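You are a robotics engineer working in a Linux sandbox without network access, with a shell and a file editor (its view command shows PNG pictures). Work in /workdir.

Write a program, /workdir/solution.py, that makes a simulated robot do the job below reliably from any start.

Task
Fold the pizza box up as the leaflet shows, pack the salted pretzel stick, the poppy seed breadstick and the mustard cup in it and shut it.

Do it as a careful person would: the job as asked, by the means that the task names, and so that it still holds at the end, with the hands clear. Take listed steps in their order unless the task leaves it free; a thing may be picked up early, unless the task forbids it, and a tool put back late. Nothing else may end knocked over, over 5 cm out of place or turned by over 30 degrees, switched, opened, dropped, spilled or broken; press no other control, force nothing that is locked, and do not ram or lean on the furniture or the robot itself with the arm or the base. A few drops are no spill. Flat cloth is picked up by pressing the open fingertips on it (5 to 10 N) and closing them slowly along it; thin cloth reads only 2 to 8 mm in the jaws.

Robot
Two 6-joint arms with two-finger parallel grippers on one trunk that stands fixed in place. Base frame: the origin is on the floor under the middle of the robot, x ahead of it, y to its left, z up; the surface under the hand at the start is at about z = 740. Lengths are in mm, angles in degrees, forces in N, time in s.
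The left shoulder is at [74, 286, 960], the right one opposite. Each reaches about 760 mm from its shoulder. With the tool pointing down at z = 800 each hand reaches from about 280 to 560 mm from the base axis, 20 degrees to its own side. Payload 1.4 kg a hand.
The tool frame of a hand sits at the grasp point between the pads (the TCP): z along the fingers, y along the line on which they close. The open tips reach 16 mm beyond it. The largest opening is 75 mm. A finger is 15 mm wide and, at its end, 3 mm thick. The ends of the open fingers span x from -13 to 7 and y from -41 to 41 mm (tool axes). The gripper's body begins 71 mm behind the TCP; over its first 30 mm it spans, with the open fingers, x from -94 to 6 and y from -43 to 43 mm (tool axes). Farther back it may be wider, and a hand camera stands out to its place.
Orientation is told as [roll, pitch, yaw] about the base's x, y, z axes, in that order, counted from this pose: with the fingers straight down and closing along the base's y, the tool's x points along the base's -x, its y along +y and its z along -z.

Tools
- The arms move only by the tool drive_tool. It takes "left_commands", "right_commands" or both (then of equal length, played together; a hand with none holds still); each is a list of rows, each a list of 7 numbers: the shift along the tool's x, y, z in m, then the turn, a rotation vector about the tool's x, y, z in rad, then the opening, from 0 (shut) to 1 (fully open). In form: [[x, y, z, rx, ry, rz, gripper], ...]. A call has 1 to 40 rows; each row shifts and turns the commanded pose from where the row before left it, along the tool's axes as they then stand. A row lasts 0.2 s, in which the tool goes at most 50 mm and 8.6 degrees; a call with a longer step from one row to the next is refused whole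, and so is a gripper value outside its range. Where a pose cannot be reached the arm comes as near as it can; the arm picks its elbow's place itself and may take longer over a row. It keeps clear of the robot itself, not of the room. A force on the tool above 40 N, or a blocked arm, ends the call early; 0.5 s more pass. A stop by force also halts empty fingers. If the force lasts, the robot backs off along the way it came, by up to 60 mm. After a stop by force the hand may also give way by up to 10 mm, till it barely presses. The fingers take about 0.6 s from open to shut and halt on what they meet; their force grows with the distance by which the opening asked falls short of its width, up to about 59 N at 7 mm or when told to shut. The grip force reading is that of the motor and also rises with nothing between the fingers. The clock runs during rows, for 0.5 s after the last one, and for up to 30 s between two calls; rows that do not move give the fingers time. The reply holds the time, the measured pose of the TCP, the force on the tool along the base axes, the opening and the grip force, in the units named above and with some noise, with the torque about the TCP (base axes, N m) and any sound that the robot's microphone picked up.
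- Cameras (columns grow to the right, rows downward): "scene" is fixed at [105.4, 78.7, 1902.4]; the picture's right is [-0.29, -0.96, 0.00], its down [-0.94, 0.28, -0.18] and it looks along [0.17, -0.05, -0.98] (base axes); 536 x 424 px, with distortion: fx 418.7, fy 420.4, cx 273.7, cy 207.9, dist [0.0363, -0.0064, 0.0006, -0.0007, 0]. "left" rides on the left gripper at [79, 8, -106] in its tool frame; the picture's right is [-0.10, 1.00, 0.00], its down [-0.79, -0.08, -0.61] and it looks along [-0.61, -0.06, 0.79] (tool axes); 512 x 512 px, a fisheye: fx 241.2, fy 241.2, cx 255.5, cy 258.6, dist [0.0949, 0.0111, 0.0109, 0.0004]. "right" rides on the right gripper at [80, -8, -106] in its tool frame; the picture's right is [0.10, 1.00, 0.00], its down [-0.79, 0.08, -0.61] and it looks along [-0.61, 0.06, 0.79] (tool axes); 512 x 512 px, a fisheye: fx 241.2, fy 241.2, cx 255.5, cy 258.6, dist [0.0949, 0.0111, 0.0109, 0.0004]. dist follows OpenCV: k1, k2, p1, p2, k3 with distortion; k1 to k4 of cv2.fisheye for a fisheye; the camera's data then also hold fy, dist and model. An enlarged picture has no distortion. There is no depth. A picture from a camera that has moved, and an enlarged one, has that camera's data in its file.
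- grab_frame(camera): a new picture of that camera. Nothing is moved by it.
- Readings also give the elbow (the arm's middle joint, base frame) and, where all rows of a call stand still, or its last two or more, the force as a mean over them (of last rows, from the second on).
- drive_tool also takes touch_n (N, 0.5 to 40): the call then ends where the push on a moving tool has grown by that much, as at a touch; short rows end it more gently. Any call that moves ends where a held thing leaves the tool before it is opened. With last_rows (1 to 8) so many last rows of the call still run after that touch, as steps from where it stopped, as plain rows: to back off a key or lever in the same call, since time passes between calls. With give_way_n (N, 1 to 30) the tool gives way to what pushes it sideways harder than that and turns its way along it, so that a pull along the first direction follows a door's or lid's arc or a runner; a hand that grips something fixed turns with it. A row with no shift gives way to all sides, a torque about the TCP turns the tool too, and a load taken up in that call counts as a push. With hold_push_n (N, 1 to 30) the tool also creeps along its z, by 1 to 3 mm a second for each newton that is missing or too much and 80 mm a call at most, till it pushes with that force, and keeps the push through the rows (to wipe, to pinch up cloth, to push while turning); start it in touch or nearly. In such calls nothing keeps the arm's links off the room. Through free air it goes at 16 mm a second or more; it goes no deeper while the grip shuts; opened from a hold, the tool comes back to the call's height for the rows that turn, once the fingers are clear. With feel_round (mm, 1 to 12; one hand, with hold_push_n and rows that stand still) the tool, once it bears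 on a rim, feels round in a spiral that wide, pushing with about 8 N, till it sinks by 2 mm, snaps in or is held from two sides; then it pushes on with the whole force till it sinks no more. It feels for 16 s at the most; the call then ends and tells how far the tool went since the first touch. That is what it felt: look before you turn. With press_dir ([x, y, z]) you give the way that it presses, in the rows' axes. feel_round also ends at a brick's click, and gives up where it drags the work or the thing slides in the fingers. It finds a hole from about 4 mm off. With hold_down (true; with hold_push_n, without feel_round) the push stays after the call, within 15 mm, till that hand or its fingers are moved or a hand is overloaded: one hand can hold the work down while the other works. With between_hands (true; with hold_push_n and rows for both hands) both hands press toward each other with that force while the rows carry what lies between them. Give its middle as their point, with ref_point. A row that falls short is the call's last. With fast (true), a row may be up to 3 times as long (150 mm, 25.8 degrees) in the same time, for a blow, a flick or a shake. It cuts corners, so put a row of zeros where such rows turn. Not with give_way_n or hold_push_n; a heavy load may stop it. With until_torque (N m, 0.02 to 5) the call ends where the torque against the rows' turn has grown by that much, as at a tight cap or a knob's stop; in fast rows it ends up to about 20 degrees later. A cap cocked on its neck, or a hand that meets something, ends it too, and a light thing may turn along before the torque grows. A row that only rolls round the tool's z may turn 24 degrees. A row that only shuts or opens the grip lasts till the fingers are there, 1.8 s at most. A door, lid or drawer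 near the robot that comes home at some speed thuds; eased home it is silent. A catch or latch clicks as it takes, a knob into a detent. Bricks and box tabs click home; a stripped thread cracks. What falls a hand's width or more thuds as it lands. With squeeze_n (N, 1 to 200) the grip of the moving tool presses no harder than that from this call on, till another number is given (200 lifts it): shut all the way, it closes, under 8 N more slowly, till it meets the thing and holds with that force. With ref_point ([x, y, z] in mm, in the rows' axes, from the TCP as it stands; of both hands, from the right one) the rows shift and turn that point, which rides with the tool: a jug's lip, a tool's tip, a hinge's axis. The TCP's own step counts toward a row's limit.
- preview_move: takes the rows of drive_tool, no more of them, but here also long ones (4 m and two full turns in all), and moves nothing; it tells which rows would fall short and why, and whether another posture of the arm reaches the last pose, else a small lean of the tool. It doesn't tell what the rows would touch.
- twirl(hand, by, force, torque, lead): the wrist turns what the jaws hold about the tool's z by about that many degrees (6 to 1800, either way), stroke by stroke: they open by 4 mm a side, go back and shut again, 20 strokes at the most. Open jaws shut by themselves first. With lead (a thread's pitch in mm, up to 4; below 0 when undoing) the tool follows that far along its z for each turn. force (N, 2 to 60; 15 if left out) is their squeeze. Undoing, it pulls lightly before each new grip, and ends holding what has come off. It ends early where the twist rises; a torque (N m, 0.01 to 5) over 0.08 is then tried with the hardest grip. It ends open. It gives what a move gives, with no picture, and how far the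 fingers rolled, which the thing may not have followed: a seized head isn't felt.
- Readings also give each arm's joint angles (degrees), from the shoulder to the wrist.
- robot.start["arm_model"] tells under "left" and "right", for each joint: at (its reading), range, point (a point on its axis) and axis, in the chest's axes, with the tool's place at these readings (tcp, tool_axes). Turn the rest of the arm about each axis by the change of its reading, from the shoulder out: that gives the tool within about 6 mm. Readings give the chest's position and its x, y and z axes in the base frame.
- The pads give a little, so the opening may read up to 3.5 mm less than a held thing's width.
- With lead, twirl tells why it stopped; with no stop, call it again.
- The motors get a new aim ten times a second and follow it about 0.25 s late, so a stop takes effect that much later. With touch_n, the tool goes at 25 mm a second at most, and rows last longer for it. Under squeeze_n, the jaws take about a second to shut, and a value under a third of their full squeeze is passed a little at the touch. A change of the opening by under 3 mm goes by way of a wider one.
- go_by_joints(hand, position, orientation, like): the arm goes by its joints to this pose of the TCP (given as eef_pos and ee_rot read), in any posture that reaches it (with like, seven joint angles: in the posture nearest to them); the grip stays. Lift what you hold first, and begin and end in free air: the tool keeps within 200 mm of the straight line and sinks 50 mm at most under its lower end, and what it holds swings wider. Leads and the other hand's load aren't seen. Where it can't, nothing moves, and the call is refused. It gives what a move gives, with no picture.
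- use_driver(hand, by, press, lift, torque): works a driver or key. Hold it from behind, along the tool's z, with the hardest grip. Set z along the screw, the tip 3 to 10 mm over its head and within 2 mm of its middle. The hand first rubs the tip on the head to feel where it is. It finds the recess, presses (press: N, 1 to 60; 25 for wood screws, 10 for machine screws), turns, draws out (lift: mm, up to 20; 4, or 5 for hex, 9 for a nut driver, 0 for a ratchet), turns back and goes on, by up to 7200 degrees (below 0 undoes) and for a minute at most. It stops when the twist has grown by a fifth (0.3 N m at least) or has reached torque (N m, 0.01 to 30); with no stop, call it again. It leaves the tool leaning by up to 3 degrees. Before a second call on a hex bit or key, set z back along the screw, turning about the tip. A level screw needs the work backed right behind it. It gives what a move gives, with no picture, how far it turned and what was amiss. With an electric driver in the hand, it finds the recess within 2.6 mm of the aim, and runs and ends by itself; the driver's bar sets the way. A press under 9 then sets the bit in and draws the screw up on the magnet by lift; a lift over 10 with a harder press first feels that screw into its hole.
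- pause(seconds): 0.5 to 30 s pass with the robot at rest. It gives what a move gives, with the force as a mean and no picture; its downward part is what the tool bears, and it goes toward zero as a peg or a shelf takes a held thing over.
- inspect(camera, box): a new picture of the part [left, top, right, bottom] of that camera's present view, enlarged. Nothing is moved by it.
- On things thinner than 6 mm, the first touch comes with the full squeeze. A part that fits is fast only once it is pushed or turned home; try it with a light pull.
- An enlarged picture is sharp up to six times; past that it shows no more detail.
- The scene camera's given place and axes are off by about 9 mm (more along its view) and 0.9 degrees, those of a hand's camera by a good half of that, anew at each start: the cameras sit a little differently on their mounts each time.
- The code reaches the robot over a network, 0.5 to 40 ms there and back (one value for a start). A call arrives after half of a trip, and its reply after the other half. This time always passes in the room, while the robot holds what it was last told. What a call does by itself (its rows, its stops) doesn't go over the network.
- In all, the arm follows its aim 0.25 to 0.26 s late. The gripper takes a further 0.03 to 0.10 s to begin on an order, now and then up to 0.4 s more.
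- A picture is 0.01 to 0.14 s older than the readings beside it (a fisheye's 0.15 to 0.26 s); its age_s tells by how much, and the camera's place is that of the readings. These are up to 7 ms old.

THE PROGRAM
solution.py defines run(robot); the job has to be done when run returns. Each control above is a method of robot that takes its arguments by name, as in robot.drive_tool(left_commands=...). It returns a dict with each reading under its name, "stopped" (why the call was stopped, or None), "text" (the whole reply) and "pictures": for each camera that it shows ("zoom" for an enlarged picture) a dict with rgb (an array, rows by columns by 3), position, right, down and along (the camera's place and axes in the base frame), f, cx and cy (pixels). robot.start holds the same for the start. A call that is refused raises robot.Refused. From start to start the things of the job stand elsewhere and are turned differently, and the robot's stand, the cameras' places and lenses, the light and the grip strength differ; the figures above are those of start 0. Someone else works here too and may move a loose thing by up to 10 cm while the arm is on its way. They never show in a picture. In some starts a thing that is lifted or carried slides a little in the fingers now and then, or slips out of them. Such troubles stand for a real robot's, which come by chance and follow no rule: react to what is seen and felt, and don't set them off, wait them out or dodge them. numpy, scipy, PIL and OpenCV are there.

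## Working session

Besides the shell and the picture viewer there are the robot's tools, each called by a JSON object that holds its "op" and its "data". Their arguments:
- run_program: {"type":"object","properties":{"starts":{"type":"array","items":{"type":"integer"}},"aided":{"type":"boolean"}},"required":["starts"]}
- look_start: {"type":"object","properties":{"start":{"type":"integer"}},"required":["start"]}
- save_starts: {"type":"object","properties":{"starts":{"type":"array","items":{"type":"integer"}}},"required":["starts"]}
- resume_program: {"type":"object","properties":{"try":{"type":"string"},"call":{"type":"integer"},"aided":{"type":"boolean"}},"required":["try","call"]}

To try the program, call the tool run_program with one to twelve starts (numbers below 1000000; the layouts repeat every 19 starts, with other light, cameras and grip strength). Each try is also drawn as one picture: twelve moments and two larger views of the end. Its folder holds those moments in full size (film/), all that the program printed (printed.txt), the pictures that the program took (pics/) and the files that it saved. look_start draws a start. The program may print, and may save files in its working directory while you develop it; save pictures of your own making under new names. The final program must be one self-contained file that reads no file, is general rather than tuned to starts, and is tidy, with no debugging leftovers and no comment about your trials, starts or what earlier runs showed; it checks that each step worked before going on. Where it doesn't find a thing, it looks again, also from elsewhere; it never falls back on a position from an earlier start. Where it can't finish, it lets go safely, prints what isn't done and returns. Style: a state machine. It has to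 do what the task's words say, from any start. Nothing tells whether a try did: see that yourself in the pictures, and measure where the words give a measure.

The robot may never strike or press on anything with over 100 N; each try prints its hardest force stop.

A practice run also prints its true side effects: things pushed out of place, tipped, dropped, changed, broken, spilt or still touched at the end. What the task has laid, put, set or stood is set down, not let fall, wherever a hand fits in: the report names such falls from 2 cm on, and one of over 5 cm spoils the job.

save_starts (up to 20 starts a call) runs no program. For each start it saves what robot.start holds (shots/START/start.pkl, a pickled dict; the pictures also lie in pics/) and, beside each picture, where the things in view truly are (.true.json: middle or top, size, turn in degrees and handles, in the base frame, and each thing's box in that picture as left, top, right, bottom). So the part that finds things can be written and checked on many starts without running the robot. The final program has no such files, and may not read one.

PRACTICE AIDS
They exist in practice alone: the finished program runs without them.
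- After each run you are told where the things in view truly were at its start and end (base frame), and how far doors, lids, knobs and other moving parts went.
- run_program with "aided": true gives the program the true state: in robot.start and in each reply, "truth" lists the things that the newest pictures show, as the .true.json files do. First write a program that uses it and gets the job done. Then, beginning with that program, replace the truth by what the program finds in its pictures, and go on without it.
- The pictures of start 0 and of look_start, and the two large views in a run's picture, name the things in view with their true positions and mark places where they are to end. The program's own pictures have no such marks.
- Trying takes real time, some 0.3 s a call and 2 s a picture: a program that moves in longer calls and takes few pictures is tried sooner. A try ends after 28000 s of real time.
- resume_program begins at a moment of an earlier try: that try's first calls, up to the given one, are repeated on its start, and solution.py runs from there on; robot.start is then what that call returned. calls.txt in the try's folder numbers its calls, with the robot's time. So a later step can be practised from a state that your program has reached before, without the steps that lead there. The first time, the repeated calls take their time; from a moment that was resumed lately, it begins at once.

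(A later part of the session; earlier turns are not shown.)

```bash
cd /workdir && sed -n 331,570p src/g_hands.py
```

```text
        for goal in [outside(88, 3.2)] + [box.goal(vec(0, v, z), rx(tilt) @ -Z, -X, opening, Y, force=vec(0, *force), step=9)
                                          for v, z, opening, tilt, *force in ROLL]:
            for _ in range(3):
                self.persist([goal._replace(force=goal.force + box.axes[:, 1] * trim)])
                _, lag, ahead = arm.lag() @ box.axes
                if ahead > 5:
                    break
                trim = np.clip(trim + .12 * lag, -2, 2)
                if abs(lag) < 2:
                    break

    def seat_tabs(self):
        """With the fingers astride the double wall: squeezes it, pulls its foot to the slots and presses it home."""
        box, arm = self.box, self.front

        def astride(z, opening, **how):
            return box.goal(vec(0, -98, z), -Z, -X, opening, **how)

        self.persist([box.goal(vec(0, -103, 11), -Z, -X, width, -Y, opening=0) for width in (16, 10, 10, 10, 10)],
                     squeeze_n=200)
        self.wait(2)
        self.persist([astride(11, 25)] * 2 + [astride(4, opening) for opening in (25, 25, 12, 0, 0, 0)])
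        self.persist([astride(4, 0, force=-6 * Y)])
        self.persist([box.goal(vec(0, -93, 6), -Z, -X, opening, Y, force=-7 * Y) for opening in (20, 30, 30, 30)])
        self.persist([astride(8, 30), astride(75, 30)])
        self.hold(arm, vec(0, -98.5, 55), -Z, 20)
        self.wait(5)
        self.release(arm, 50 * Z)

    # Back wall and lid

    def crease_back_wall(self):
        """Takes the flap of the tipped box and raises the lid while the tray is laid flat."""
        box, front, rear, start = self.box, self.front, self.rear, self.box.angles['back wall']

        def on_flap(tip, angle, opening=0, back=0, push=0, **how):
            state = box.tipped(tip).folded({'back wall': angle})
            hinge, out, inward = state.hinge('lid', -30)
            return state.goal(hinge + out * (168 + back), -out, -X, opening, force=inward * push, **how)

        def together(first, last, push):
            stages = np.linspace(first, last, 9)[1:]
            self.move({front: [on_front_wall(box.tipped(tip), press=5) for tip, _ in stages],
                       rear: [on_flap(*stage, push=push) for stage in stages]})

        self.move({rear: [on_flap(box.tip, start, OPEN, 95, step=FREE)]})
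        self.grip(rear, on_flap(box.tip, start, OPEN))
        self.expect('back wall', 40, 0, 60)
        together((box.tip, start), (0, 65), 1)
        self.move({rear: [on_flap(0, angle, push=1) for angle in (72, 79, 86, 91)]})
        self.wait(6)
        together((0, 91), (24, 42), 0)
        self.box = self.box.tipped(24)
        self.move({rear: [on_flap(24, 42, OPEN)] * 2 + [on_flap(24, 42, OPEN, 95)]})

    def on_wing(self, wing, angle, opening=0, back=0, **how):
        hinge, out, _ = self.box.folded({wing: angle}).hinge(wing, 308)
        up = self.box.hinge('lid')[1]
        return self.box.goal(hinge + out * 33 + up * back, -up, -out, opening, **how)

    def look_along_lid(self):
        hinge, up, inward = self.box.hinge('flap')
        self.go({self.rear: self.box.goal(hinge + up * 70 + X * 50, -up - .15 * inward, inward - X, OPEN)})
        self.look(self.rear)

    def crease_wing(self, wing):
        arm, start = self.rear, self.box.angles[wing]
        self.move({arm: [self.on_wing(wing, start, 60, 100, step=FREE)]})
        self.grip(arm, self.on_wing(wing, start, 60))
        self.expect(wing, 88, 0, 108)
        self.move({arm: [self.on_wing(wing, angle) for angle in between(start, 154, 7)]})
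        self.wait(7)
        if arm.width > 1 and norm(arm.lag()) < 12:
            del self.unsure[wing]
        self.move({arm: [self.on_wing(wing, angle) for angle in (135, 120, 105, 90)]
                   + [self.on_wing(wing, 90, 25)] * 2 + [self.on_wing(wing, 90, 25, 100)]})

    def crease_flap(self):
        box, arm, start = self.box, self.rear, self.box.angles['flap']

        def on_flap(angle, opening=0, back=0, push=0, **how):
            share = min(1, (158 - angle) / box.lid_angle())
            state = box.folded({'flap': angle, **{name: box.angles[name] * share for name in ('back wall', 'lid')}})
            hinge, out, _ = state.hinge('flap')
            return state.goal(hinge + out * (16 + back), .6 * X - out, -X, opening,
                              force=-state.hinge('lid')[2] * push, **how)

        self.move({arm: [on_flap(start, OPEN, 70, step=FREE)]})
        self.grip(arm, on_flap(start, OPEN))
        self.expect('flap', 70, 0, 96)
        self.move({arm: [on_flap(angle, push=.9) for angle in between(start, 120, 7)]})
        self.wait(7)
        self.move({arm: [on_flap(angle) for angle in (105, 90, 72)] + [on_flap(72, 25)] * 2 + [on_flap(72, 25, 60)]})

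    # Packing

    def spot_thing(self, arm, thing):
        return find_thing(self.view(arm), thing, self.box)

    def close_in(self, arm, find, thing):
        """Nears a thing until two looks agree on its place; None if it is not there."""
        pick = plan_grasp(arm, thing, find, self.box)[0]
        self.go({arm: raised(pick, 150, opening=OPEN)})
        for lift in 90, 60, 90, 60, 90, 60:
            self.go({arm: raised(pick, lift, opening=OPEN)})
            before, find = find, self.spot_thing(arm, thing)
            if not find or lift < 90 and norm(find.foot - before.foot) < 10:
                return find
            pick = plan_grasp(arm, thing, find, self.box)[0]
        return None

    def seek(self, thing):
        """Looks for a thing from above: on its own side of the table, in the tray, and on the other side."""
        own, other = (self.arms[hand] for hand in HANDS[::thing.side])
        places = [(arm, vec(x, arm.side * y, 1000)) for arm in (own, other) for x, y in LOOKOUTS]
        places.insert(3, (own, self.box.world(vec(0, -20, 190))))
        for arm, place in places:
            self.go({arm: Goal(place, axes(-Z, -X), OPEN)})
            find = self.spot_thing(arm, thing)
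            find = find and self.close_in(arm, find, thing)
            if find:
                return arm, find
        raise Upset(f'the {thing.name} is not in sight')

    def pick_up(self, arm, find, thing):
        pick, place = plan_grasp(arm, thing, find, self.box)
        opening = thing.width + (10 if in_tray(self.box, find.foot) else 22)
        self.move({arm: [raised(pick, 45, opening=opening), pick._replace(opening=opening)]})
        self.move({arm: [pick] * 3}, squeeze_n=thing.squeeze)
        if thing.width - 14 < arm.width < thing.width + 5:
            self.holding[arm] = Load(thing, pick, place, self.box)
            self.move({arm: [raised(pick, 30, step=8), raised(pick, 70, step=20)]})
        else:
            self.open_and_rise(arm, pick, opening)

    def open_and_rise(self, arm, goal, opening):
        self.holding.pop(arm, None)
        self.move({arm: [goal._replace(opening=opening)] * 3})
        self.move({arm: [raised(goal, 80, opening=opening, step=15), raised(goal, 90, opening=OPEN)]}, squeeze_n=200)

    def ferry(self, arm, goal):
        """Takes the held thing to a goal, above the walls and, where it is in the way, the lid."""
        start, way = arm.goal, []
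        height = max(start.p[2], goal.p[2])
        if max(self.box.local(start.p)[1], self.box.local(goal.p)[1]) > 150:
            height = self.box.world(self.box.place(RIM, RIM_PANEL))[:, 2].max() + 50
        first, last = (arm.within_reach(raised(end, height - end.p[2], step=25)) for end in (start, goal))
        for q in np.linspace(arm.aim(first)[0], arm.aim(last)[0], 6)[1:]:
            p, R = true_pose(arm.hand, arm.cal, q)
            dip = self.holding[arm].thing.length / 2 * norm(cross(R @ goal.R[2], Z))
            way.append(arm.within_reach(Goal(vec(*p[:2], height + dip), R, 0, step=FREE)))
        self.move({arm: [first, *way, goal._replace(step=25)]})

    def put_back(self, arm):
        thing, pick, *_ = self.holding[arm]
        self.ferry(arm, raised(pick, 70))
        self.move({arm: [pick._replace(step=6)]})
        self.open_and_rise(arm, pick, thing.width + 10)

    def put_down(self, arm):
        """Sets the held thing down at its place in the tray; tells whether it lies there."""
        thing, _, place, planned = self.holding[arm]

        def over_place(lift, **how):
            p, R = self.box.world(planned.local(place.p)), self.box.axes @ planned.axes.T @ place.R
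            return Goal(p + lift * Z, R, 0, **how)

        self.ferry(arm, raised(place, 80))
        self.wait(.5)
        self.look(arm)
        if min(arm.aim(over_place(lift))[1] for lift in (0, 80)) < -1:
            self.put_back(arm)
            return False
        self.move({arm: [over_place(80), over_place(20, step=15), over_place(0, step=5)]})
        held = arm.width > thing.width / 2
        self.open_and_rise(arm, over_place(0), thing.width + 10)
        find = self.spot_thing(arm, thing)
        return held and (not find or well_placed(thing, find, self.box))

    # Shutting

    def lower_lid(self):
        """Pushes the lid over till its wings are inside the side walls; the rear hand stays on it."""
        box, arm = self.box, self.rear
        start = min(145, box.lid_angle())

        def behind(angle, gap=0, back=0, **how):
            wall = np.interp(angle, (start, 90 + np.clip(1.8 * box.angles['lid'], 0, 65)), (box.angles['back wall'], 90))
            hinge, out, inward = box.folded({'back wall': wall, 'lid': angle - wall}).hinge('lid')
            radius = np.interp(angle, (70, 110, 155), (165, 140, 115))
            push = min((angle - start) * .02, 1) + np.interp(angle, (92, 112, 140, 155), (0, .8, 1.1, .9))
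            return box.goal(hinge + out * (radius + back) - inward * (4 + gap),
                            rx(np.interp(angle, (30, 90, 150), (18, 40, 50))) @ -Y + .4 * X, -X, 0,
                            force=push * (inward - .4 * out), **how)

        self.hold(self.front, vec(0, -97, 56), rx(42) @ -Z, 15, 3 * Y, slack=5)
        self.move({arm: [box.goal(vec(0, 330, 260), rx(50) @ -Y + .5 * X, -X, 0, step=FREE),
                         behind(start, 25, 70, step=FREE), behind(start, 25, step=20), behind(start)]})
        self.expect('back wall', 47, 22, 88)
        self.expect('lid', 38, 2, 92)
        for stage in np.array_split(between(start, 155, 6), (180 - start) // 25):
            self.move({arm: [behind(angle) for angle in stage]})
            if norm(arm.lag()) > 25:
                raise Upset('the lid does not follow')
        self.release(self.front, -60 * self.front.goal.R[:, 2])

    def tuck_flap(self):
        """Takes the lid's front edge between the fingers, bends the flap inside the front wall and presses the lid shut."""
        box, front, rear = self.box, self.front, self.rear
        start = 66, box.angles['flap']

        def astride(lid, flap, back=0, slack=0, lift=0, **how):
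            state = box.folded({'back wall': 90, 'lid': lid, 'flap': flap})
            (_, out, down), (hinge, along, inward) = state.hinge('lid'), state.hinge('flap')
            upper, lower = hinge - out * 26 - down * 1.5, hinge + along * 27 - inward * 1.5
            fingers, force = rx(-90) @ unit(upper - lower), down * .5 - out * (flap - start[1]) * .105
            return box.goal((upper + lower) / 2 - fingers * back - Y * lift, fingers, -X, norm(upper - lower) + slack,
                            force=force * (back == 0), **how)

        self.move({front: [astride(*start, 60, 15, 60), astride(*start, 50, 15), astride(*start, 8, 10, step=12),
                           astride(*start, step=4)]})
        self.release(rear, 25 * Z)
        self.hold(rear, vec(0, 96, 57), vec(.1, -.5, -1), 9)
        for name in 'flap', *WINGS:
            self.expect(name, 87, 15, 93)
        for stage in ((67, 80), (68, 92)), ((69, 100), (70, 106)), ((74, 106), (78, 106)), ((80, 106), (82, 104)):
            self.persist([astride(*angles) for angles in stage])
        if front.lag()[2] < -11:
            raise Upset('the flap does not go in')
        self.persist([box.goal(vec(0, -97, 55), rx(tilt) @ -Z, -X, 32, -Y, force=-Z * press)
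                      for tilt, press in ((40, 1), (20, 2), (0, 4), (0, 10))])
        self.wait(8)
        self.box = box.folded({'back wall': 88, 'lid': 92, 'flap': 87})
        self.release(front)
        self.release(rear)
```

```bash
cd /workdir && cat src/h_job.py; cat mk.sh s.sh l.sh; cat dev/rig.py; cat dev/ed.py
```

```text
# ---------------------------------------------------------------- the job

# Poses of the box (x, y, yaw; lid on the left) at which the hands reach their work best.
FAR_SIDE_SPOT, WORK_SPOT, WING_SPOT, PACK_SPOT = (352, -50, -3), (385, -58, 0), (380, -70, 35), (380, -55, -4)
FIRST_SPOTS = (330, -110, -5), (425, -20, 8)
UPRIGHT, FLAP_FOLDED = 68, 58
LOCKED = dict.fromkeys([*SIDES, 'near front ear', 'far front ear', 'front wall', 'wall top', 'inner wall'], 89.5)


class Job(Hands):
    """The state machine: each state looks at the work, does what is still missing and names the next state."""

    def __init__(self, robot):
        super().__init__(robot)
        self.tries = Counter()
        self.packed = []

    def attempt(self, what, limit=3):
        self.tries[what] += 1
        if self.tries[what] > limit:
            raise GiveUp(f'could not {what}')

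    def bring_to(self, wish, slack=(12, 20, 6)):
        """Moves the box to a spot unless it is there; tells whether it had to."""
        spot = self.table.spot(self.box, *wish)
        if self.box.near(spot, slack):
            return False
        self.attempt('move the box', 10)
        standing = [side for side in SIDES if self.box.angles[side] > UPRIGHT]
        if self.clicks >= 2:
            self.take_box()
            self.swing_box(spot, 0)
            self.leave_box()
        elif standing:
            self.carry(standing[-1 if self.box.pose[0] < 335 else 0], spot)
        else:
            self.drag(spot)
        return True

    def present_lid(self):
        """Holds the box tipped so that the rear hand can work on its lid, and looks how the lid stands."""
        self.take_box()
        lid, spot = self.box.lid_angle(), self.table.spot(self.box.folded({'back wall': 60}), *WING_SPOT)
        self.swing_box(spot.folded(self.box.angles).tipped(np.clip(62 - lid, 0, 40)), np.clip(60 - lid, 0, 35))
        self.expect('back wall', self.box.angles['back wall'], -16 if lid < 15 else 2, 56)
        self.look_along_lid()

    def set_box_down(self):
        self.swing_box(self.table.spot(self.box, *PACK_SPOT), self.box.tip and 22)

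    def survey(self):
        """finding the flat box"""
        self.attempt('measure the flat box', 4)
        left, right = self.arms.values()
        self.park(left, right)
        sighting = max((find_blank(self.picture(camera)) for camera in ('scene', *HANDS)), key=lambda s: s.agreement)
        self.box, shots, fingertips = sighting.box, {}, {}
        for arm in left, right:
            shots[arm] = self.sight_from(arm, SURVEY)
            fingertips[arm] = self.sight_fingertips(arm)
            self.park(arm)
        shots[left] += self.sight_from(left, SURVEY[:1])
        if min(map(len, shots.values())) < 6:
            return self.survey
        self.box, cals, misses = calibrate(self.box, shots, fingertips)
        if max(np.percentile(misses, 80), misses[len(shots[left]) - 1]) > 7:
            return self.survey
        for arm, cal in cals:
            arm.recalibrate(cal)
        self.table = Table(self.box, [sighting for _, sighting in shots[left] + shots[right]])
        self.front, self.rear = (right, left)[::self.box.lid_side]
        return self.fold_sides

    def fold_sides(self):
        """folding the side walls"""
        self.look_over_box()
        flat = [side for side in SIDES if self.box.angles[side] < UPRIGHT]
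        if not flat:
            return self.fold_ears
        side = flat[-1] if self.box.world(vec(-148, -50, 0))[0] < 228 else flat[0]
        far = side == 'far side'
        wish, slack = FAR_SIDE_SPOT if far else WORK_SPOT, (12, 20, 6)
        if len(flat) == 2:
            wish, slack = np.clip(self.box.unmirrored(*self.box.pose), *FIRST_SPOTS), (35, 75, 9)
        if self.bring_to(wish, slack):
            return self.fold_sides
        self.attempt(f'fold the {side}', 7)
        u = np.clip(315 - self.box.pose[0], -35, -15) if far else 50
        self.hold(self.rear, vec(u, 55, 3), vec(.1, -.5 if far else -.62, -1), 22, X * (3 if far else -3))
        self.look(self.front)
        if self.box.angles[side] < 7:
            self.pinch_up(side)
        else:
            self.sweep_over(side, .4 if far else .2)
        self.release(self.rear)
        return self.fold_sides

    def fold_ears(self):
        """folding the four ears in"""
        self.look_over_box()
        if self.bring_to(WORK_SPOT):
            return self.fold_ears
        for end, sense, enough in ('back', 1, 88), ('front', -1, UPRIGHT):
            ears = [ear for ear in (f'far {end} ear', f'near {end} ear') if self.box.angles[ear] < enough]
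            if ears:
                self.attempt(f'fold the {end} ears')
                worker, holder = (self.rear, self.front)[::sense]
                self.hold(holder, vec(0, -50 * sense, 3), vec(.1, .4 * sense, -1), 12)
                for ear in ears:
                    self.crease_ear(worker, ear)
                self.release(holder)
                return self.fold_ears
        return self.fold_front_wall

    def fold_front_wall(self):
        """folding the front wall over the ears"""
        if self.clicks >= 2:
            self.box, self.unsure = self.box.folded(LOCKED), {}
            return self.fold_back_wall
        self.look_over_box()
        upright, curl = self.box.angles['front wall'], self.box.angles['wall top'] + self.box.angles['inner wall']
        if self.bring_to(WORK_SPOT):
            return self.fold_front_wall
        if upright < 11 and curl < 40:
            self.attempt('start the front wall')
            self.crease_front_wall()
            return self.fold_front_wall
        self.hold(self.rear, vec(-10, 75, 3), vec(.1, -.7, -1), 18)
        self.look(self.front)
        if curl < 40:
            self.attempt('curl the front wall')
            self.curl_front_wall()
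        elif upright < 80:
            self.attempt('roll the inner wall over', 4)
            self.roll_inner_wall()
            self.seat_tabs()
        else:
            self.attempt('seat the tabs')
            self.move({self.front: [on_front_wall(self.box, 50, 80, step=FREE), on_front_wall(self.box, 50, -10, step=12)]})
            self.seat_tabs()
        self.release(self.rear)
        return self.fold_front_wall

    def fold_back_wall(self):
        """folding the back wall"""
        self.present_lid()
        if self.box.angles['back wall'] > 25:
            return self.fold_wings
        self.attempt('fold the back wall')
        self.crease_back_wall()
        return self.fold_back_wall

    def fold_wings(self):
        """folding the lid's wings"""
        self.present_lid()
        wings = [wing for wing in WINGS if self.box.angles[wing] < 80]
        if not wings:
            self.park(self.rear)
            return self.fold_flap
        self.attempt(f'fold the {wings[0]}')
        self.crease_wing(wings[0])
        return self.fold_wings

    def fold_flap(self):
        """folding the lid's flap"""
        self.take_box()
        self.set_box_down()
        self.expect('back wall', self.box.angles['back wall'], 20, 56)
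        self.look_over_box()
        if self.box.angles['flap'] >= FLAP_FOLDED:
            self.leave_box()
            return self.pack
        self.attempt('fold the flap')
        self.crease_flap()
        return self.fold_flap

    def pack(self):
        """packing the box"""
        if len(self.packed) == len(THINGS):
            return self.shut
        thing = THINGS[len(self.packed)]
        self.attempt(f'pack the {thing.name}', 7)
        self.look_over_box()
        if not self.holding and self.bring_to(PACK_SPOT, (25, 40, 10)):
            return self.pack
        self.park(*self.free_arms())
        if not self.holding:
            self.pick_up(*self.seek(thing), thing)
        if self.holding and self.put_down(*self.holding):
            self.packed.append(thing)
        return self.pack

    def shut(self):
        """shutting the lid"""
        self.look_over_box()
        flap, wing = self.box.angles['flap'], min(self.box.angles[wing] for wing in WINGS)
        if self.box.lid_angle() > 174:
            if min(flap, wing) < 35:
                raise GiveUp('a wing or the flap lies on top of a wall')
            return self.let_go
        if wing < UPRIGHT:
            return self.fold_wings
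        if flap < FLAP_FOLDED:
            return self.fold_flap
        if self.bring_to(PACK_SPOT, (25, 40, 10)):
            return self.shut
        self.attempt('shut the lid')
        self.lower_lid()
        self.tuck_flap()
        return self.shut

    def recover(self, upset):
        """Frees the hands that hold nothing, and finds a lost box from above."""
        self.resync()
        for arm in self.arms.values():
            if arm.width < 3:
                self.holding.pop(arm, None)
            arm.goal = arm.goal._replace(opening=0 if arm in self.holding else min(OPEN, arm.width + 20))
        if 'box' not in self.holding.values():
            self.box = self.box.tipped(0)
        holder = self.pressing[:1]
        for arm in holder:
            self.move({arm: [arm.goal._replace(opening=0, force=-10 * Z, at=TIP * Z)]})
        for arm in [arm for arm in self.free_arms() if arm not in holder] + holder:
            self.move({arm: [arm.goal] * 2})
            self.release(arm, (30 * Z - 50 * arm.goal.R[:, 2]) * (arm.goal.p[2] < 960))
        self.resync()
        if isinstance(upset, Lost):
            self.park(*self.free_arms())
            self.box = search(self.box, [self.picture('scene')], 270, 60, self.unsure)

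    def let_go(self):
        """setting down what is held and taking the hands clear"""
        for arm in self.pressing[::-1]:
            self.release(arm)
        if self.holding.get(self.front) == 'box':
            self.park(self.rear)
            self.set_box_down()
            self.leave_box()
        for arm in list(self.holding):
            self.put_back(arm)
        self.park(*self.arms.values())

    def work(self):
        state, upset = self.survey, None
        while state:
            try:
                if upset:
                    self.attempt(f'finish {state.__doc__}', 5)
                    self.recover(upset)
                state, upset = state(), None
            except (Upset, self.robot.Refused) as error:
                upset = error
            except GiveUp as reason:
                print(f'Not done from {state.__doc__} on: {reason}.')
                state = None if state == self.let_go else self.let_go


def run(robot):
    Job(robot).work()
# usage: sh mk.sh "TRUTH=1;STOP='pack'" [rundir call]
(cat src/*.py; echo; echo "TRUTH=0; STOP=None; SCENE=0; STATE=None; $1"; [ -n "$2" ] && echo "STATE='$(cat runs/$2/s$3.hex)'"; cat dev/rig.py) > solution.py; python3 -m py_compile solution.py
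python3 dev/sum.py $1 | sed -E 's/Upset//g; s/<[0-9]+ \[.stopped[^>]*>//g; s/ \(array\(\[[0-9]?//g' | cut -c5-${2:-700}
awk -v a=$2 -v b=$3 '{n=($1+0>0)?$1:$2+0; if(n>=a&&n<=b)print}' runs/$1/log.txt | grep -v golag | cut -c1-${4:-120}


# ================= development rig
import pickle, inspect as _inspect, time as _time, traceback
np.set_printoptions(precision=1,suppress=True,linewidth=200)
SHORT={'near side':'ns','far side':'fs','front wall':'fw','wall top':'top','inner wall':'in','back wall':'bw','lid':'lid','flap':'flap','near wing':'nW','far wing':'fW','far front ear':'ffe','near front ear':'nfe','far back ear':'fbe','near back ear':'nbe'}
class Rig(Job):
    def __init__(s,robot):
        s.f=open('log.txt','w'); s.truth={}; s.fresh={}; s.n=0; s.raw=[]; s.old={}; s.states=[]; s.lidside=1
        if STATE:
            d=pickle.loads(bytes.fromhex(STATE)); pics=robot.start.get('pictures'); robot.start['pictures']={h:dict(position=ZERO,right=X,down=Y,along=Z) for h in HANDS}
        Job.__init__(s,robot)
        if STATE:
            for h,a in s.arms.items(): a.__dict__.update(d[h]); a.goal=Goal(*d[h]['goal'])
            s.box=Box(*d['box']); s.table=Table.__new__(Table); s.table.edge=d['edge']; s.table.room=cv2.imdecode(d['room'],0).astype('f4')
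            s.front,s.rear=(s.arms['right'],s.arms['left'])[::s.box.lid_side]; s.holding={s.arms[h]:'box' for h in d['holding']}; s.packed=list(THINGS[:d['packed']])
            s.__dict__.update(d['rest']); s.survey=getattr(s,d['state'])
        s.note(robot.start)
    def log(s,*a): print(re.sub(' +',' ',' '.join(map(str,a))).replace('[ ','['),file=s.f,flush=True)
    def dump(s,state):
        d={h:{**a.__dict__,'goal':tuple(a.goal)} for h,a in s.arms.items()}
        d.update(box=(*s.box.pose,s.box.angles,s.box.tip),edge=s.table.edge,room=cv2.imencode('.png',np.uint8(np.minimum(s.table.room,20)))[1],holding=[a.hand for a in s.holding],packed=len(s.packed),state=state,
                 rest={k:getattr(s,k) for k in ('unsure','tries','clicks','n','truth','lidside')})
        open('s%d.hex'%s.n,'w').write(pickle.dumps(d).hex())
    def note(s,r):
        f={x['name'].replace('pizza box ',''):x for x in r.get('truth',[])}
        if 'pizza box' in f: s.lidside=1 if cosd(f['pizza box']['yaw'])>0 else -1
        n,fa=('near','far')[::s.lidside]
        f={k.replace('left',n).replace('right',fa).replace('lid ',''):v for k,v in f.items()}
        for v in f.values(): v['n']=s.n
        s.truth.update(f)
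    def ask(s,control,**a):
        s.n+=1; r=Job.ask(s,control,**a); s.note(r)
        if control in('grab_frame','inspect'): s.raw.append(next(iter(r['pictures'].values())))
        elif control!='preview_move':
            s.moved=s.n
            odd=[l for l in r['text'].split('\n') if not l.startswith(('time','left_','right_','chest','left joints','right joints','stops so'))]
            if odd and (control=='drive_tool' or 'heard' in r['text']): s.log('  !!',s.n,str(odd)[:230])
        return r
    def view(s,arm):
        v=Job.view(s,arm); s.raw[-1]=(s.raw[-1],v.p,v.R,*arm.pose(),arm.width); return v
    def true_box(s):
        PV={'near side':(-96.5,0),'far side':(96.5,0),'back wall':(0,101.5),'front wall':(0,-101.5),'pizza box':(0,0)}
        F={k:v for k,v in s.truth.items() if v['n']>=getattr(s,'moved',0)}
        ang={k:v['now'] for k,v in F.items() if 'now' in v}; tip=F['pizza box']['tilt'] if 'pizza box' in F and s.box.tip else s.box.tip
        a=[];b=[]
        for k,v in F.items():
            if k in PV: a.append((PV[k][0]*s.lidside,-101.5+(PV[k][1]+101.5)*cosd(tip))); b.append(v.get('pivot',v['centre'])[:2])
        if len(a)<2: return None,ang
        a=np.array(a)@[1,1j];b=np.array(b)@[1,1j]; z=((b-b.mean())*np.conj(a-a.mean())).sum()
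        if 'pizza box' in F: z+=1e4*np.exp(1j*np.radians(F['pizza box']['yaw']))
        z/=abs(z); o=b.mean()-z*a.mean(); box=Box(o.real,o.imag,np.degrees(np.angle(z)),None,tip)
        if 'back wall' not in ang and 'flap' in F and 'lid' in F:
            d=box.local(vec(*F['flap']['pivot']))-box.local(vec(*F['lid']['pivot'])); ang['back wall']=(atand(d[2],d[1])+30)%360-30-ang['lid']
        return box,ang
    def changes(s):
        b=s.truth.get('pizza box'); new={SHORT[k]:round(v['now']) for k,v in s.truth.items() if 'now' in v}
        if b: new['box']=(*map(round,b['centre'][:2]),round(b['yaw']),b['tilt'])
        ch={k:v for k,v in new.items() if abs(np.subtract(v,s.old.get(k,0))).max()>1.5}; s.old.update(ch)
        return ' '.join('%s=%s'%kv for kv in ch.items())
    def move(s,ways,**o):
        who=[f.function for f in _inspect.stack(0)[1:3] if f.function!='persist'][0]
        try: Job.move(s,ways,**o)
        finally:
            if s.table and who!='go':
                t=''
                for a in ways:
                    p,R=a.pose(); at=a.goal.at*vec(1,0,0)+vec(0,np.sign(a.goal.at[1])*a.width/2,TIP); q,Rq,j=chain(a.hand,a.q); w=1/(STIFFNESS*FRICTION_LAG+.08)
                    F=np.linalg.lstsq(jacobian(j,q+Rq@at)*w[:,None],a.load()*w,rcond=None)[0]@s.box.axes
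                    t+=' %s(%.0f %.0f %.0f) L(%.0f %.0f %.0f) F(%.0f %.0f %.0f)%.0f w%.1f'%(a.hand[0],*s.box.local(p+R@at),*(a.lag()@s.box.axes),*F,norm(s.reply[a.hand+'_ft_force']),a.width)
                t+=''.join(' H%.0f'%norm(s.reply[a.hand+'_ft_force']) for a in s.pressing if a not in ways)
                s.log('',s.n,who[:8]+t.replace('-0','0'),s.changes())
            elif s.table and max(norm(a.lag()) for a in ways)>6: s.log(' golag',s.n,[a.lag() for a in ways])
    def store(s,kind,**d):
        pickle.dump(dict(d,truth=s.truth,n=s.n,moved=getattr(s,'moved',0)),open('%s%d.pkl'%(kind,s.n),'wb'))
    def look(s,*arms):
        prior,unsure=s.box,dict(s.unsure); s.raw=[]; ok=True
        try: Job.look(s,*arms)
        except Lost:
            ok=False; s.log(' LOST')
            if not TRUTH: raise
        finally:
            raw=list(s.raw)
            if s.truth and SCENE: s.ask('grab_frame',camera='scene')
            tb,ang=s.true_box(); b=s.box
            s.store('look',raw=raw,prior=(*prior.pose,prior.angles,prior.tip),unsure=unsure,true=tb and (*tb.pose,ang,tb.tip),who=_inspect.stack(0)[1].function)
            t=' look %d %s'%(s.n,b.pose)+''.join(' %s=%.0f'%(SHORT[k],b.angles[k]) for k in unsure)
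            if tb: e=b.pose-tb.pose; e[2]=wrap(e[2]); t+=' ERR %s'%e+''.join(' %s%+.0f'%(SHORT[k],b.angles[k]-v) for k,v in ang.items() if abs(b.angles[k]-v)>2.5)
            s.log(t,'|',s.changes())
        if TRUTH: s.box=(tb or s.box).folded({**(prior.angles if TRUTH>1 else s.box.angles),**ang}); s.unsure={}
    def spot_thing(s,arm,t,*a):
        s.raw=[]; f=Job.spot_thing(s,arm,t,*a); c=s.truth.get(t.name)
        s.store('thing',raw=list(s.raw),name=t.name,box=(*s.box.pose,s.box.angles,s.box.tip))
        s.log(' thing',s.n,t.name[:7],'%.2f'%SCORES[-1],f and (f.foot,round(atand(f.axis[1],f.axis[0]))),c and (c['centre'],c['yaw'],c['tilt']))
        return Find(vec(*c['centre'][:2],c['foot_top_z'][0]),rz(c['yaw'])@X) if TRUTH and c else f
    def recover(s,upset):
        s.log('UPSET',s.n,repr(upset)[:300],traceback.extract_tb(upset.__traceback__)[2:4][-1].name); print('UPSET',s.n,str(upset)[:90]); Job.recover(s,upset)
def _wrap(name):
    def state(s):
        if name==STOP: return None
        if name!='survey': s.dump(name)
        s.log('==',name,s.n,'t=%.0f'%s.reply['time']); s.states.append(name)
        r=getattr(Job,name)(s)
        if name=='survey':
            s.log(s.box.pose,[a.cal.round(2).tolist() for a in s.arms.values()],s.table and s.table.edge,[a.cast*100 for a in s.arms.values()])
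            if s.table: cv2.imwrite('room.png',np.uint8(np.minimum(s.table.room*8,255)))
        return r
    state.__doc__=getattr(Job,name).__doc__; setattr(Rig,name,state)
for _n in 'survey fold_sides fold_ears fold_front_wall fold_back_wall fold_wings fold_flap pack shut'.split(): _wrap(_n)
_cal=calibrate
def calibrate(*a):
    r=_cal(*a); RIG.log('misses',r[2],[np.array([x[1].agreement*10 for x in v]) for v in a[1].values()],[len(v[1]) for v in a[2].values()]); return r
def run(robot):
    global RIG
    RIG=Rig(robot); t0=_time.process_time(); RIG.work()
    print(dict(Counter(RIG.states)).values(),'t',round(RIG.reply['time']),'cpu',round(_time.process_time()-t0),'clicks',RIG.clicks)
def rep(f,*pairs):
    import glob
    f=glob.glob('/workdir/src/%s_*.py'%f)[0] if len(f)==1 else f
    s=open(f).read()
    for a,b in zip(pairs[::2],pairs[1::2]):
        assert s.count(a)==1,(s.count(a),a)
        s=s.replace(a,b)
    open(f,'w').write(s)
def cut(f,a,b,new):
    import glob
    f=glob.glob('/workdir/src/%s_*.py'%f)[0] if len(f)==1 else f
    s=open(f).read(); assert s.count(a)==1,(s.count(a),a); i=s.index(a); j=s.index(b,i+1) if b else len(s)
    open(f,'w').write(s[:i]+new+s[j:])
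```

```bash
cd /workdir && cat dev/dry.py; sh l.sh 087_start43 140 215 170
```

```text
# kinematic dry run of the job on all layouts
exec(open('/workdir/dev/off.py').read())
import inspect
class Fake:
    class Refused(Exception): pass
    def __init__(s,n): s.start=pickle.load(open(f'shots/{n}/start.pkl','rb'))
class Dry(Job):
    def __init__(s,n):
        super().__init__(Fake(n)); s.n=n; s.T={}
        for c in ('left','right','scene'): s.T.update(truth(f'shots/{n}/pics/000_{c}.true.json'))
        s.worst={}; s.rows=0; s.Q=[]
    def move(s,ways,**o):
        who=[f.function for f in inspect.stack(0)[1:4] if f.function not in('go','grip','<dictcomp>')][0]; n=0
        for arm,goals in ways.items():
            for g in goals:
                q,r=arm.aim(g); k=who+' '+arm.hand[0]; s.Q.append((who,arm.hand,g))
                if r<s.worst.get(k,(1,))[0]: s.worst[k]=(round(r),q.round().astype(int).tolist())
            try: n=max(n,len(arm.path(goals)))
            except Upset: s.worst['path '+who]=1; arm.goal=goals[-1]
            arm.q=arm.q_command=arm.q_wanted=arm.aim(arm.goal._replace(force=ZERO))[0]
            arm.width=arm.goal.opening or {'pinch_up':70,'take_box':8.6,'pick_up':40,'put_down':40}.get(who,2.1)
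        s.rows+=n+2.5
    def wait(s,t): s.rows+=t*5; s.clicks+=2*(inspect.stack(0)[1].function=='seat_tabs')
    def look(s,*a): s.unsure={}
    def view(s,a): pass
    def spot_thing(s,arm,t):
        if inspect.stack(0)[1].function=='put_down': return None
        c=s.T[t.name]; return Find(vec(*c['centre'][:2],c['foot_top_z'][0]),rz(c['yaw'])@X)
    def survey(s):
        t=s.T['pizza box']; s.box=Box(*t['centre'][:2],t['yaw']); l,r=s.arms.values(); s.front,s.rear=(r,l)[::s.box.lid_side]
        global sight_blank
        real=sight_blank; sight_blank=lambda *a:Sighting(0,0,1)
        for a in l,r: s.sight_from(a,SURVEY)
        sight_blank=real
        S=[sight_blank(View(p),s.box,90,12) for p in s.robot.start['pictures'].values()]
        s.table=Table(s.box,S)
        if not MAP: s.table.room[:]=99; s.table.edge=0
        return s.fold_sides
MAP=0; colour_cast=lambda *a:0
if 'dry' in sys.argv[0]:
  for n in map(int,sys.argv[1:]) if sys.argv[1:] else range(19):
    d=Dry(n); d.work(); print(n,round(d.rows/5),d.worst)
 look 140 [441.8 -17.7 -10.9] ns=79 ERR [14.9 5.1 1. ] | 
 144 carry r(-101 -47 81) L(2 2 5) F(0 0 1)2 w45.0 
 146 grip r(-100 -48 21) L(1 3 4) F(0 0 2)3 w2.1 ns=85
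 148 carry r(-97 -47 24) L(-2 2 1) F(-1 0 1)6 w2.1 box=(338, -52, -4, 0)
 150 carry r(-98 -47 86) L(-1 2 0) F(0 0 0)2 w45.1 ns=80
 look 155 [352.5 -50.4 -2.9] ERR [14.5 2.3 1.1] ns+3 | 
 158 hold l(-35 56 7) L(0 -1 -4) F(3 -2 -26)23 w0.0 
 look 160 [354. -50.4 -3.1] ERR [16. 2.4 0.8] ns+3 | 
 162 pinch_up r(73 -55 7) L(-1 0 -4) F(-6 -1 -19)20 w74.8 H24 
 164 pinch_up r(75 -55 7) L(-3 0 -4) F(-6 0 -18)19 w72.3 H24 
 166 pinch_up r(76 -55 7) L(7 0 -1) F(-2 0 -19)19 w49.0 H22 fs=8
 169 pinch_up r(73 -54 62) L(0 -1 1) F(0 0 0)8 w75.0 H24 
 171 release l(-36 56 82) L(0 -1 0) F(0 -1 -1)3 w0.0 
 look 176 [353.2 -49.8 -2.8] fs=8 ERR [15.1 3.3 1.1] ns+3 | 
 179 hold l(-37 57 7) L(2 -2 -4) F(3 -2 -26)24 w0.0 
 look 181 [353.9 -49.6 -3. ] ERR [15.9 3.8 1. ] | 
 183 sweep_ov r(146 -45 3) L(0 2 -2) F(-4 0 -1)3 w50.5 H23 
 185 sweep_ov r(133 -53 41) L(-27 14 -6) F(-8 3 0)12 w50.9 H24 fs=26 box=(334, -54, -6, 8)
 187 sweep_ov r(100 -84 30) L(-30 39 1) F(-10 6 -2)13 w51.1 H25 box=(310, -54, -18, 4)
 190 sweep_ov r(112 -40 73) L(2 1 0) F(0 0 0)3 w50.0 H24 fs=11 box=(309, -54, -18, 2)
 192 release l(-51 57 83) L(0 2 -1) F(0 0 -1)3 w0.0 box=(309, -54, -18, 0)
 look 197 [323.9 -50.7 -17.2] fs=12 ERR [15.1 3. 1. ] | 
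 201 carry r(-101 -45 83) L(2 0 2) F(0 0 2)5 w45.0 
 210 grip r(-87 -43 22) L(-12 -2 3) F(0 0 2)2 w2.1 ns=85 box=(319, -58, -18, 0)
 212 carry r(-102 -48 23) L(3 3 2) F(0 0 2)6 w2.1 box=(333, -61, -4, 0)
 214 carry r(-97 -41 85) L(-1 -4 1) F(0 0 -1)4 w44.8 ns=80
```

```bash
cd /workdir && sh l.sh 087_start44 585 860 170; ls runs/087_start44/*.hex | tr '\n' ' '
```

```text
 586 open_and r(0 3 97) L(1 -1 1) F(0 0 0)2 w74.9 
 thing 587 poppy s 0.87 (array([379.3, -54.7, 743. ]), 86) ([392.0, -61.0, 757.0], -95.0, 0)
 look 592 [382. -57.8 -4.3] ERR [-11.4 4.1 0.5] top+5 in-5 | 
 thing 597 mustard 0.92 (array([466.9, 388.2, 740. ]), 0) ([480.0, 383.0, 755.0], 0.0, 0)
 thing 602 mustard 0.94 (array([465.5, 389.6, 740. ]), 0) ([480.0, 383.0, 755.0], 0.0, 0)
 thing 605 mustard 0.83 (array([474.7, 328.4, 740. ]), 0) ([495.0, 290.0, 755.0], 3.0, 0)
 thing 608 mustard 0.95 (array([479.1, 296. , 740. ]), 0) ([495.0, 290.0, 755.0], 3.0, 0)
 thing 611 mustard 0.94 (array([478.8, 296.2, 740. ]), 0) ([495.0, 290.0, 755.0], 3.0, 0)
 613 pick_up l(71 358 2) L(-2 3 2) F(0 0 0)7 w74.9 bw=19 lid=-4 box=(381, -102, -7, 0)
 615 pick_up l(71 357 2) L(-2 3 3) F(0 1 0)5 w50.7 
 617 pick_up l(72 356 72) L(-3 4 2) F(0 1 0)10 w50.7 
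 619 ferry l(-57 0 83) L(1 2 5) F(0 1 1)8 w50.7 
 look 622 [368.3 -96.9 -5.5] ERR [-12.7 5.3 1.3] bw+8 lid+4 top+5 in-5 fbe+3 | 
 624 put_down l(-58 1 3) L(2 1 4) F(0 0 1)3 w50.7 
 626 open_and l(-57 0 3) L(1 1 4) F(0 1 1)3 w62.8 
 628 open_and l(-55 0 96) L(-1 2 1) F(0 0 0)2 w74.5 
 thing 629 mustard 0.91 (array([311.1, -91.4, 743. ]), 0) ([324.0, -96.0, 758.0], 18.0, 0)
 look 634 [368.3 -96.9 -5.5] ERR [-12.7 5.4 1.4] lid+3 top+5 in-5 bw+8 | 
UPSET 634 Lost('the box is not in sight') look_over_box
 636 recover l(52 227 300) L(-2 1 0) F(0 0 0)3 w19.9 
 638 release l(55 225 296) L(-3 2 3) F(-1 1 1)5 w19.9 
 640 recover r(0 -138 158) L(0 -1 0) F(0 0 0)2 w19.9 
 642 release r(1 -149 235) L(0 -1 1) F(0 0 1)3 w19.9 
 look 650 [370. -99.2 -4.8] ERR [-11.1 3.1 2.1] lid+3 top+5 in-5 bw+8 | 
 look 655 [371.1 -98. -5.9] ERR [-9.9 4.3 1. ] lid+3 top+5 in-5 bw+8 | 
 659 take_box r(5 -98 102) L(0 0 0) F(0 0 0)7 w49.9 
 661 grip r(4 -99 20) L(1 1 2) F(-1 0 2)3 w8.6 in=96
 663 swing_bo r(14 -56 20) L(-1 2 2) F(-1 0 -4)9 w8.6 box=(393, -61, -6, 0)
 665 leave_bo r(6 -99 21) L(-1 1 1) F(0 0 1)2 w39.8 
 667 release r(7 -98 96) L(-1 -1 0) F(0 0 0)6 w39.8 
 look 672 [381.3 -58.6 -4.7] ERR [-11.7 2.4 0.9] lid+3 top+6 in-6 fbe+3 bw+8 | 
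 674 hold r(-2 -94 57) L(2 -3 -1) F(0 2 -14)17 w0.0 
 676 lower_li l(3 291 96) L(-3 4 2) F(-3 3 1)6 w0.0 H17 bw=14 flap=75
 678 lower_li l(1 237 166) L(-1 4 0) F(-2 2 1)6 w0.0 H17 flap=72
 680 lower_li l(0 158 207) L(0 6 -1) F(-1 2 1)2 w0.0 H17 
 682 lower_li l(-1 82 195) L(1 5 5) F(-1 2 2)3 w0.0 H17 
 684 lower_li l(-5 34 160) L(5 3 10) F(-1 3 2)8 w0.0 H17 
 686 lower_li l(-7 13 124) L(7 -1 16) F(-1 2 2)3 w0.0 H16 
 688 lower_li l(-7 4 88) L(7 -5 17) F(-1 2 2)7 w0.0 H17 
 690 release r(-1 -133 101) L(-2 -1 0) F(0 0 0)2 w0.0 
 692 tuck_fla r(-2 -74 113) L(2 2 4) F(0 0 1)3 w44.5 
 694 release l(-6 0 111) L(-1 4 1) F(-1 2 1)3 w0.0 
 696 hold l(-23 119 21) L(23 -23 36) F(0 1 2)1 w0.0 
UPSET 696 Upset('the left hand did not land where it should') tuck_flap
 698 recover l(-21 118 20) L(-1 2 1) F(0 0 1)1 w19.9 
 700 release l(-20 132 96) L(-1 2 1) F(0 0 0)2 w19.9 
 702 recover r(0 -74 113) L(0 0 0) F(0 0 0)1 w64.4 
 704 release r(1 -84 191) L(-1 0 1) F(0 0 0)3 w64.4 
 look 709 [382.4 -57.1 -5.2] bw=12 lid=-3 ERR [-11.5 4. 0.8] top+6 in-6 fbe+3 | 
 711 hold r(-2 -93 57) L(2 -4 -1) F(0 2 -15)14 w0.0 
 713 lower_li l(1 309 34) L(-1 6 1) F(-2 3 1)6 w0.0 H16 
 715 lower_li l(2 268 131) L(-2 4 3) F(-3 3 1)8 w0.0 H16 bw=38 lid=1
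 717 lower_li l(1 202 188) L(-1 4 2) F(-2 2 1)2 w0.0 H17 bw=59 lid=4
 719 lower_li l(2 120 204) L(-2 3 3) F(-1 1 1)5 w0.0 H15 bw=80 lid=8
 721 lower_li l(1 55 187) L(-1 5 1) F(-1 2 0)3 w0.0 H16 bw=90 lid=20
 723 lower_li l(0 15 147) L(0 5 4) F(-1 2 0)5 w0.0 H16 lid=44
 725 lower_li l(-2 -3 98) L(2 2 7) F(-1 2 0)3 w0.0 H16 lid=69
 727 release r(-1 -133 102) L(-1 0 -1) F(0 0 0)3 w0.0 
 729 tuck_fla r(-1 -74 113) L(1 2 4) F(0 0 1)2 w44.1 
 731 release l(-2 -5 121) L(0 2 2) F(-1 1 1)6 w0.0 lid=67
 733 hold l(0 92 59) L(0 4 -2) F(0 0 -9)12 w0.0 lid=74
 735 tuck_fla r(-3 -71 106) L(3 0 2) F(0 1 0)8 w39.0 H12 bw=88 lid=77
 737 tuck_fla r(-3 -74 96) L(3 5 5) F(0 4 -1)3 w34.3 H10 bw=86 lid=82 flap=75 fbe=89
 739 tuck_fla r(-3 -75 98) L(3 1 -21) F(2 9 -10)19 w33.9 H11 
 741 tuck_fla r(-3 -76 99) L(3 0 -35) F(2 13 -14)21 w33.9 H12 
UPSET 741 Upset('the flap does not go in') tuck_flap
 743 recover l(0 97 57) L(-1 0 -2) F(0 -1 -11)15 w0.0 box=(395, -57, -5, 0)
 745 recover r(-1 -73 100) L(-1 -2 -3) F(0 0 -1)1 w53.8 H13 flap=70
 747 release r(0 -112 162) L(-1 0 -1) F(0 0 0)3 w53.8 H13 lid=84 flap=68
 749 recover l(0 97 57) L(-1 0 -2) F(0 -1 -11)13 w0.0 
 751 release l(-2 117 130) L(-2 2 2) F(0 1 0)4 w0.0 bw=53 lid=52
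 look 756 [381.1 -55.2 -4.2] bw=53 lid=47 flap=58 nW=87 fW=87 ERR [-13.2 3.1 0.9] lid-5 top+6 in-6 flap-9 fbe+8 | 
 758 hold r(-2 -94 57) L(2 -3 -1) F(0 2 -14)17 w0.0 
 760 lower_li l(1 108 183) L(-1 3 4) F(-1 2 1)2 w0.0 H16 
 762 lower_li l(-1 56 162) L(1 -2 2) F(1 -3 -3)7 w0.0 H15 bw=62 lid=61
 764 lower_li l(25 41 161) L(-25 -20 -24) F(5 -16 -13)22 w0.0 H18 nbe=99 bw=64 fw=91 box=(412, -69, -14, 0)
UPSET 764 Upset('the lid does not follow') lower_lid
 766 recover r(-5 -111 37) L(7 8 16) F(0 0 -6)8 w0.0 nbe=101 in=94 fW=87 box=(400, -101, -16, 0)
 768 recover l(23 38 151) L(1 2 8) F(-2 3 3)1 w19.9 H6 nbe=90 bw=61 lid=58 box=(399, -104, -16, 0)
 770 release l(4 65 216) L(-3 3 -2) F(-1 1 0)5 w19.9 H8 lid=51 fbe=97
 772 recover r(-4 -112 35) L(7 9 17) F(0 0 -6)7 w0.0 
 774 release r(-5 -144 104) L(0 0 -1) F(0 0 0)2 w0.0 bw=52
 look 779 [386.7 -102. -15.3] bw=49 lid=52 ERR [-12. 1.9 0.6] top+4 in-4 flap-9 bw-4 | 
 look 784 [387.4 -104.5 -15.8] ERR [-11.3 -0.6 0.2] top+4 in-4 flap-9 bw-4 | 
 788 take_box r(5 -99 102) L(0 1 0) F(0 0 0)1 w49.9 
 790 grip r(3 -97 19) L(2 -1 3) F(-1 -1 2)1 w8.6 top=86 box=(398, -107, -16, 0)
 792 swing_bo r(3 -51 19) L(1 1 3) F(0 0 -3)5 w8.6 box=(393, -60, -5, 0)
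 794 leave_bo r(5 -99 22) L(0 1 0) F(0 0 0)2 w39.8 top=84
 796 release r(6 -98 98) L(-1 -1 -1) F(0 0 -1)2 w39.8 
 look 801 [381.3 -59.1 -4.4] ERR [-11.4 1.4 0.6] top+5 in-5 flap-9 | 
runs/087_start44/s113.hex runs/087_start44/s133.hex runs/087_start44/s148.hex runs/087_start44/s168.hex runs/087_start44/s188.hex runs/087_start44/s193.hex runs/087_start44/s208.hex runs/087_start44/s239.hex runs/087_start44/s270.hex runs/087_start44/s275.hex runs/087_start44/s295.hex runs/087_start44/s322.hex runs/087_start44/s385.hex runs/087_start44/s414.hex runs/087_start44/s444.hex runs/087_start44/s450.hex runs/087_start44/s467.hex runs/087_start44/s482.hex runs/087_start44/s490.hex runs/087_start44/s505.hex runs/087_start44/s515.hex runs/087_start44/s551.hex runs/087_start44/s587.hex runs/087_start44/s629.hex runs/087_start44/s645.hex runs/087_start44/s667.hex runs/087_start44/s704.hex runs/087_start44/s751.hex runs/087_start44/s774.hex runs/087_start44/s78.hex runs/087_start44/s796.hex runs/087_start44/s93.hex 
```

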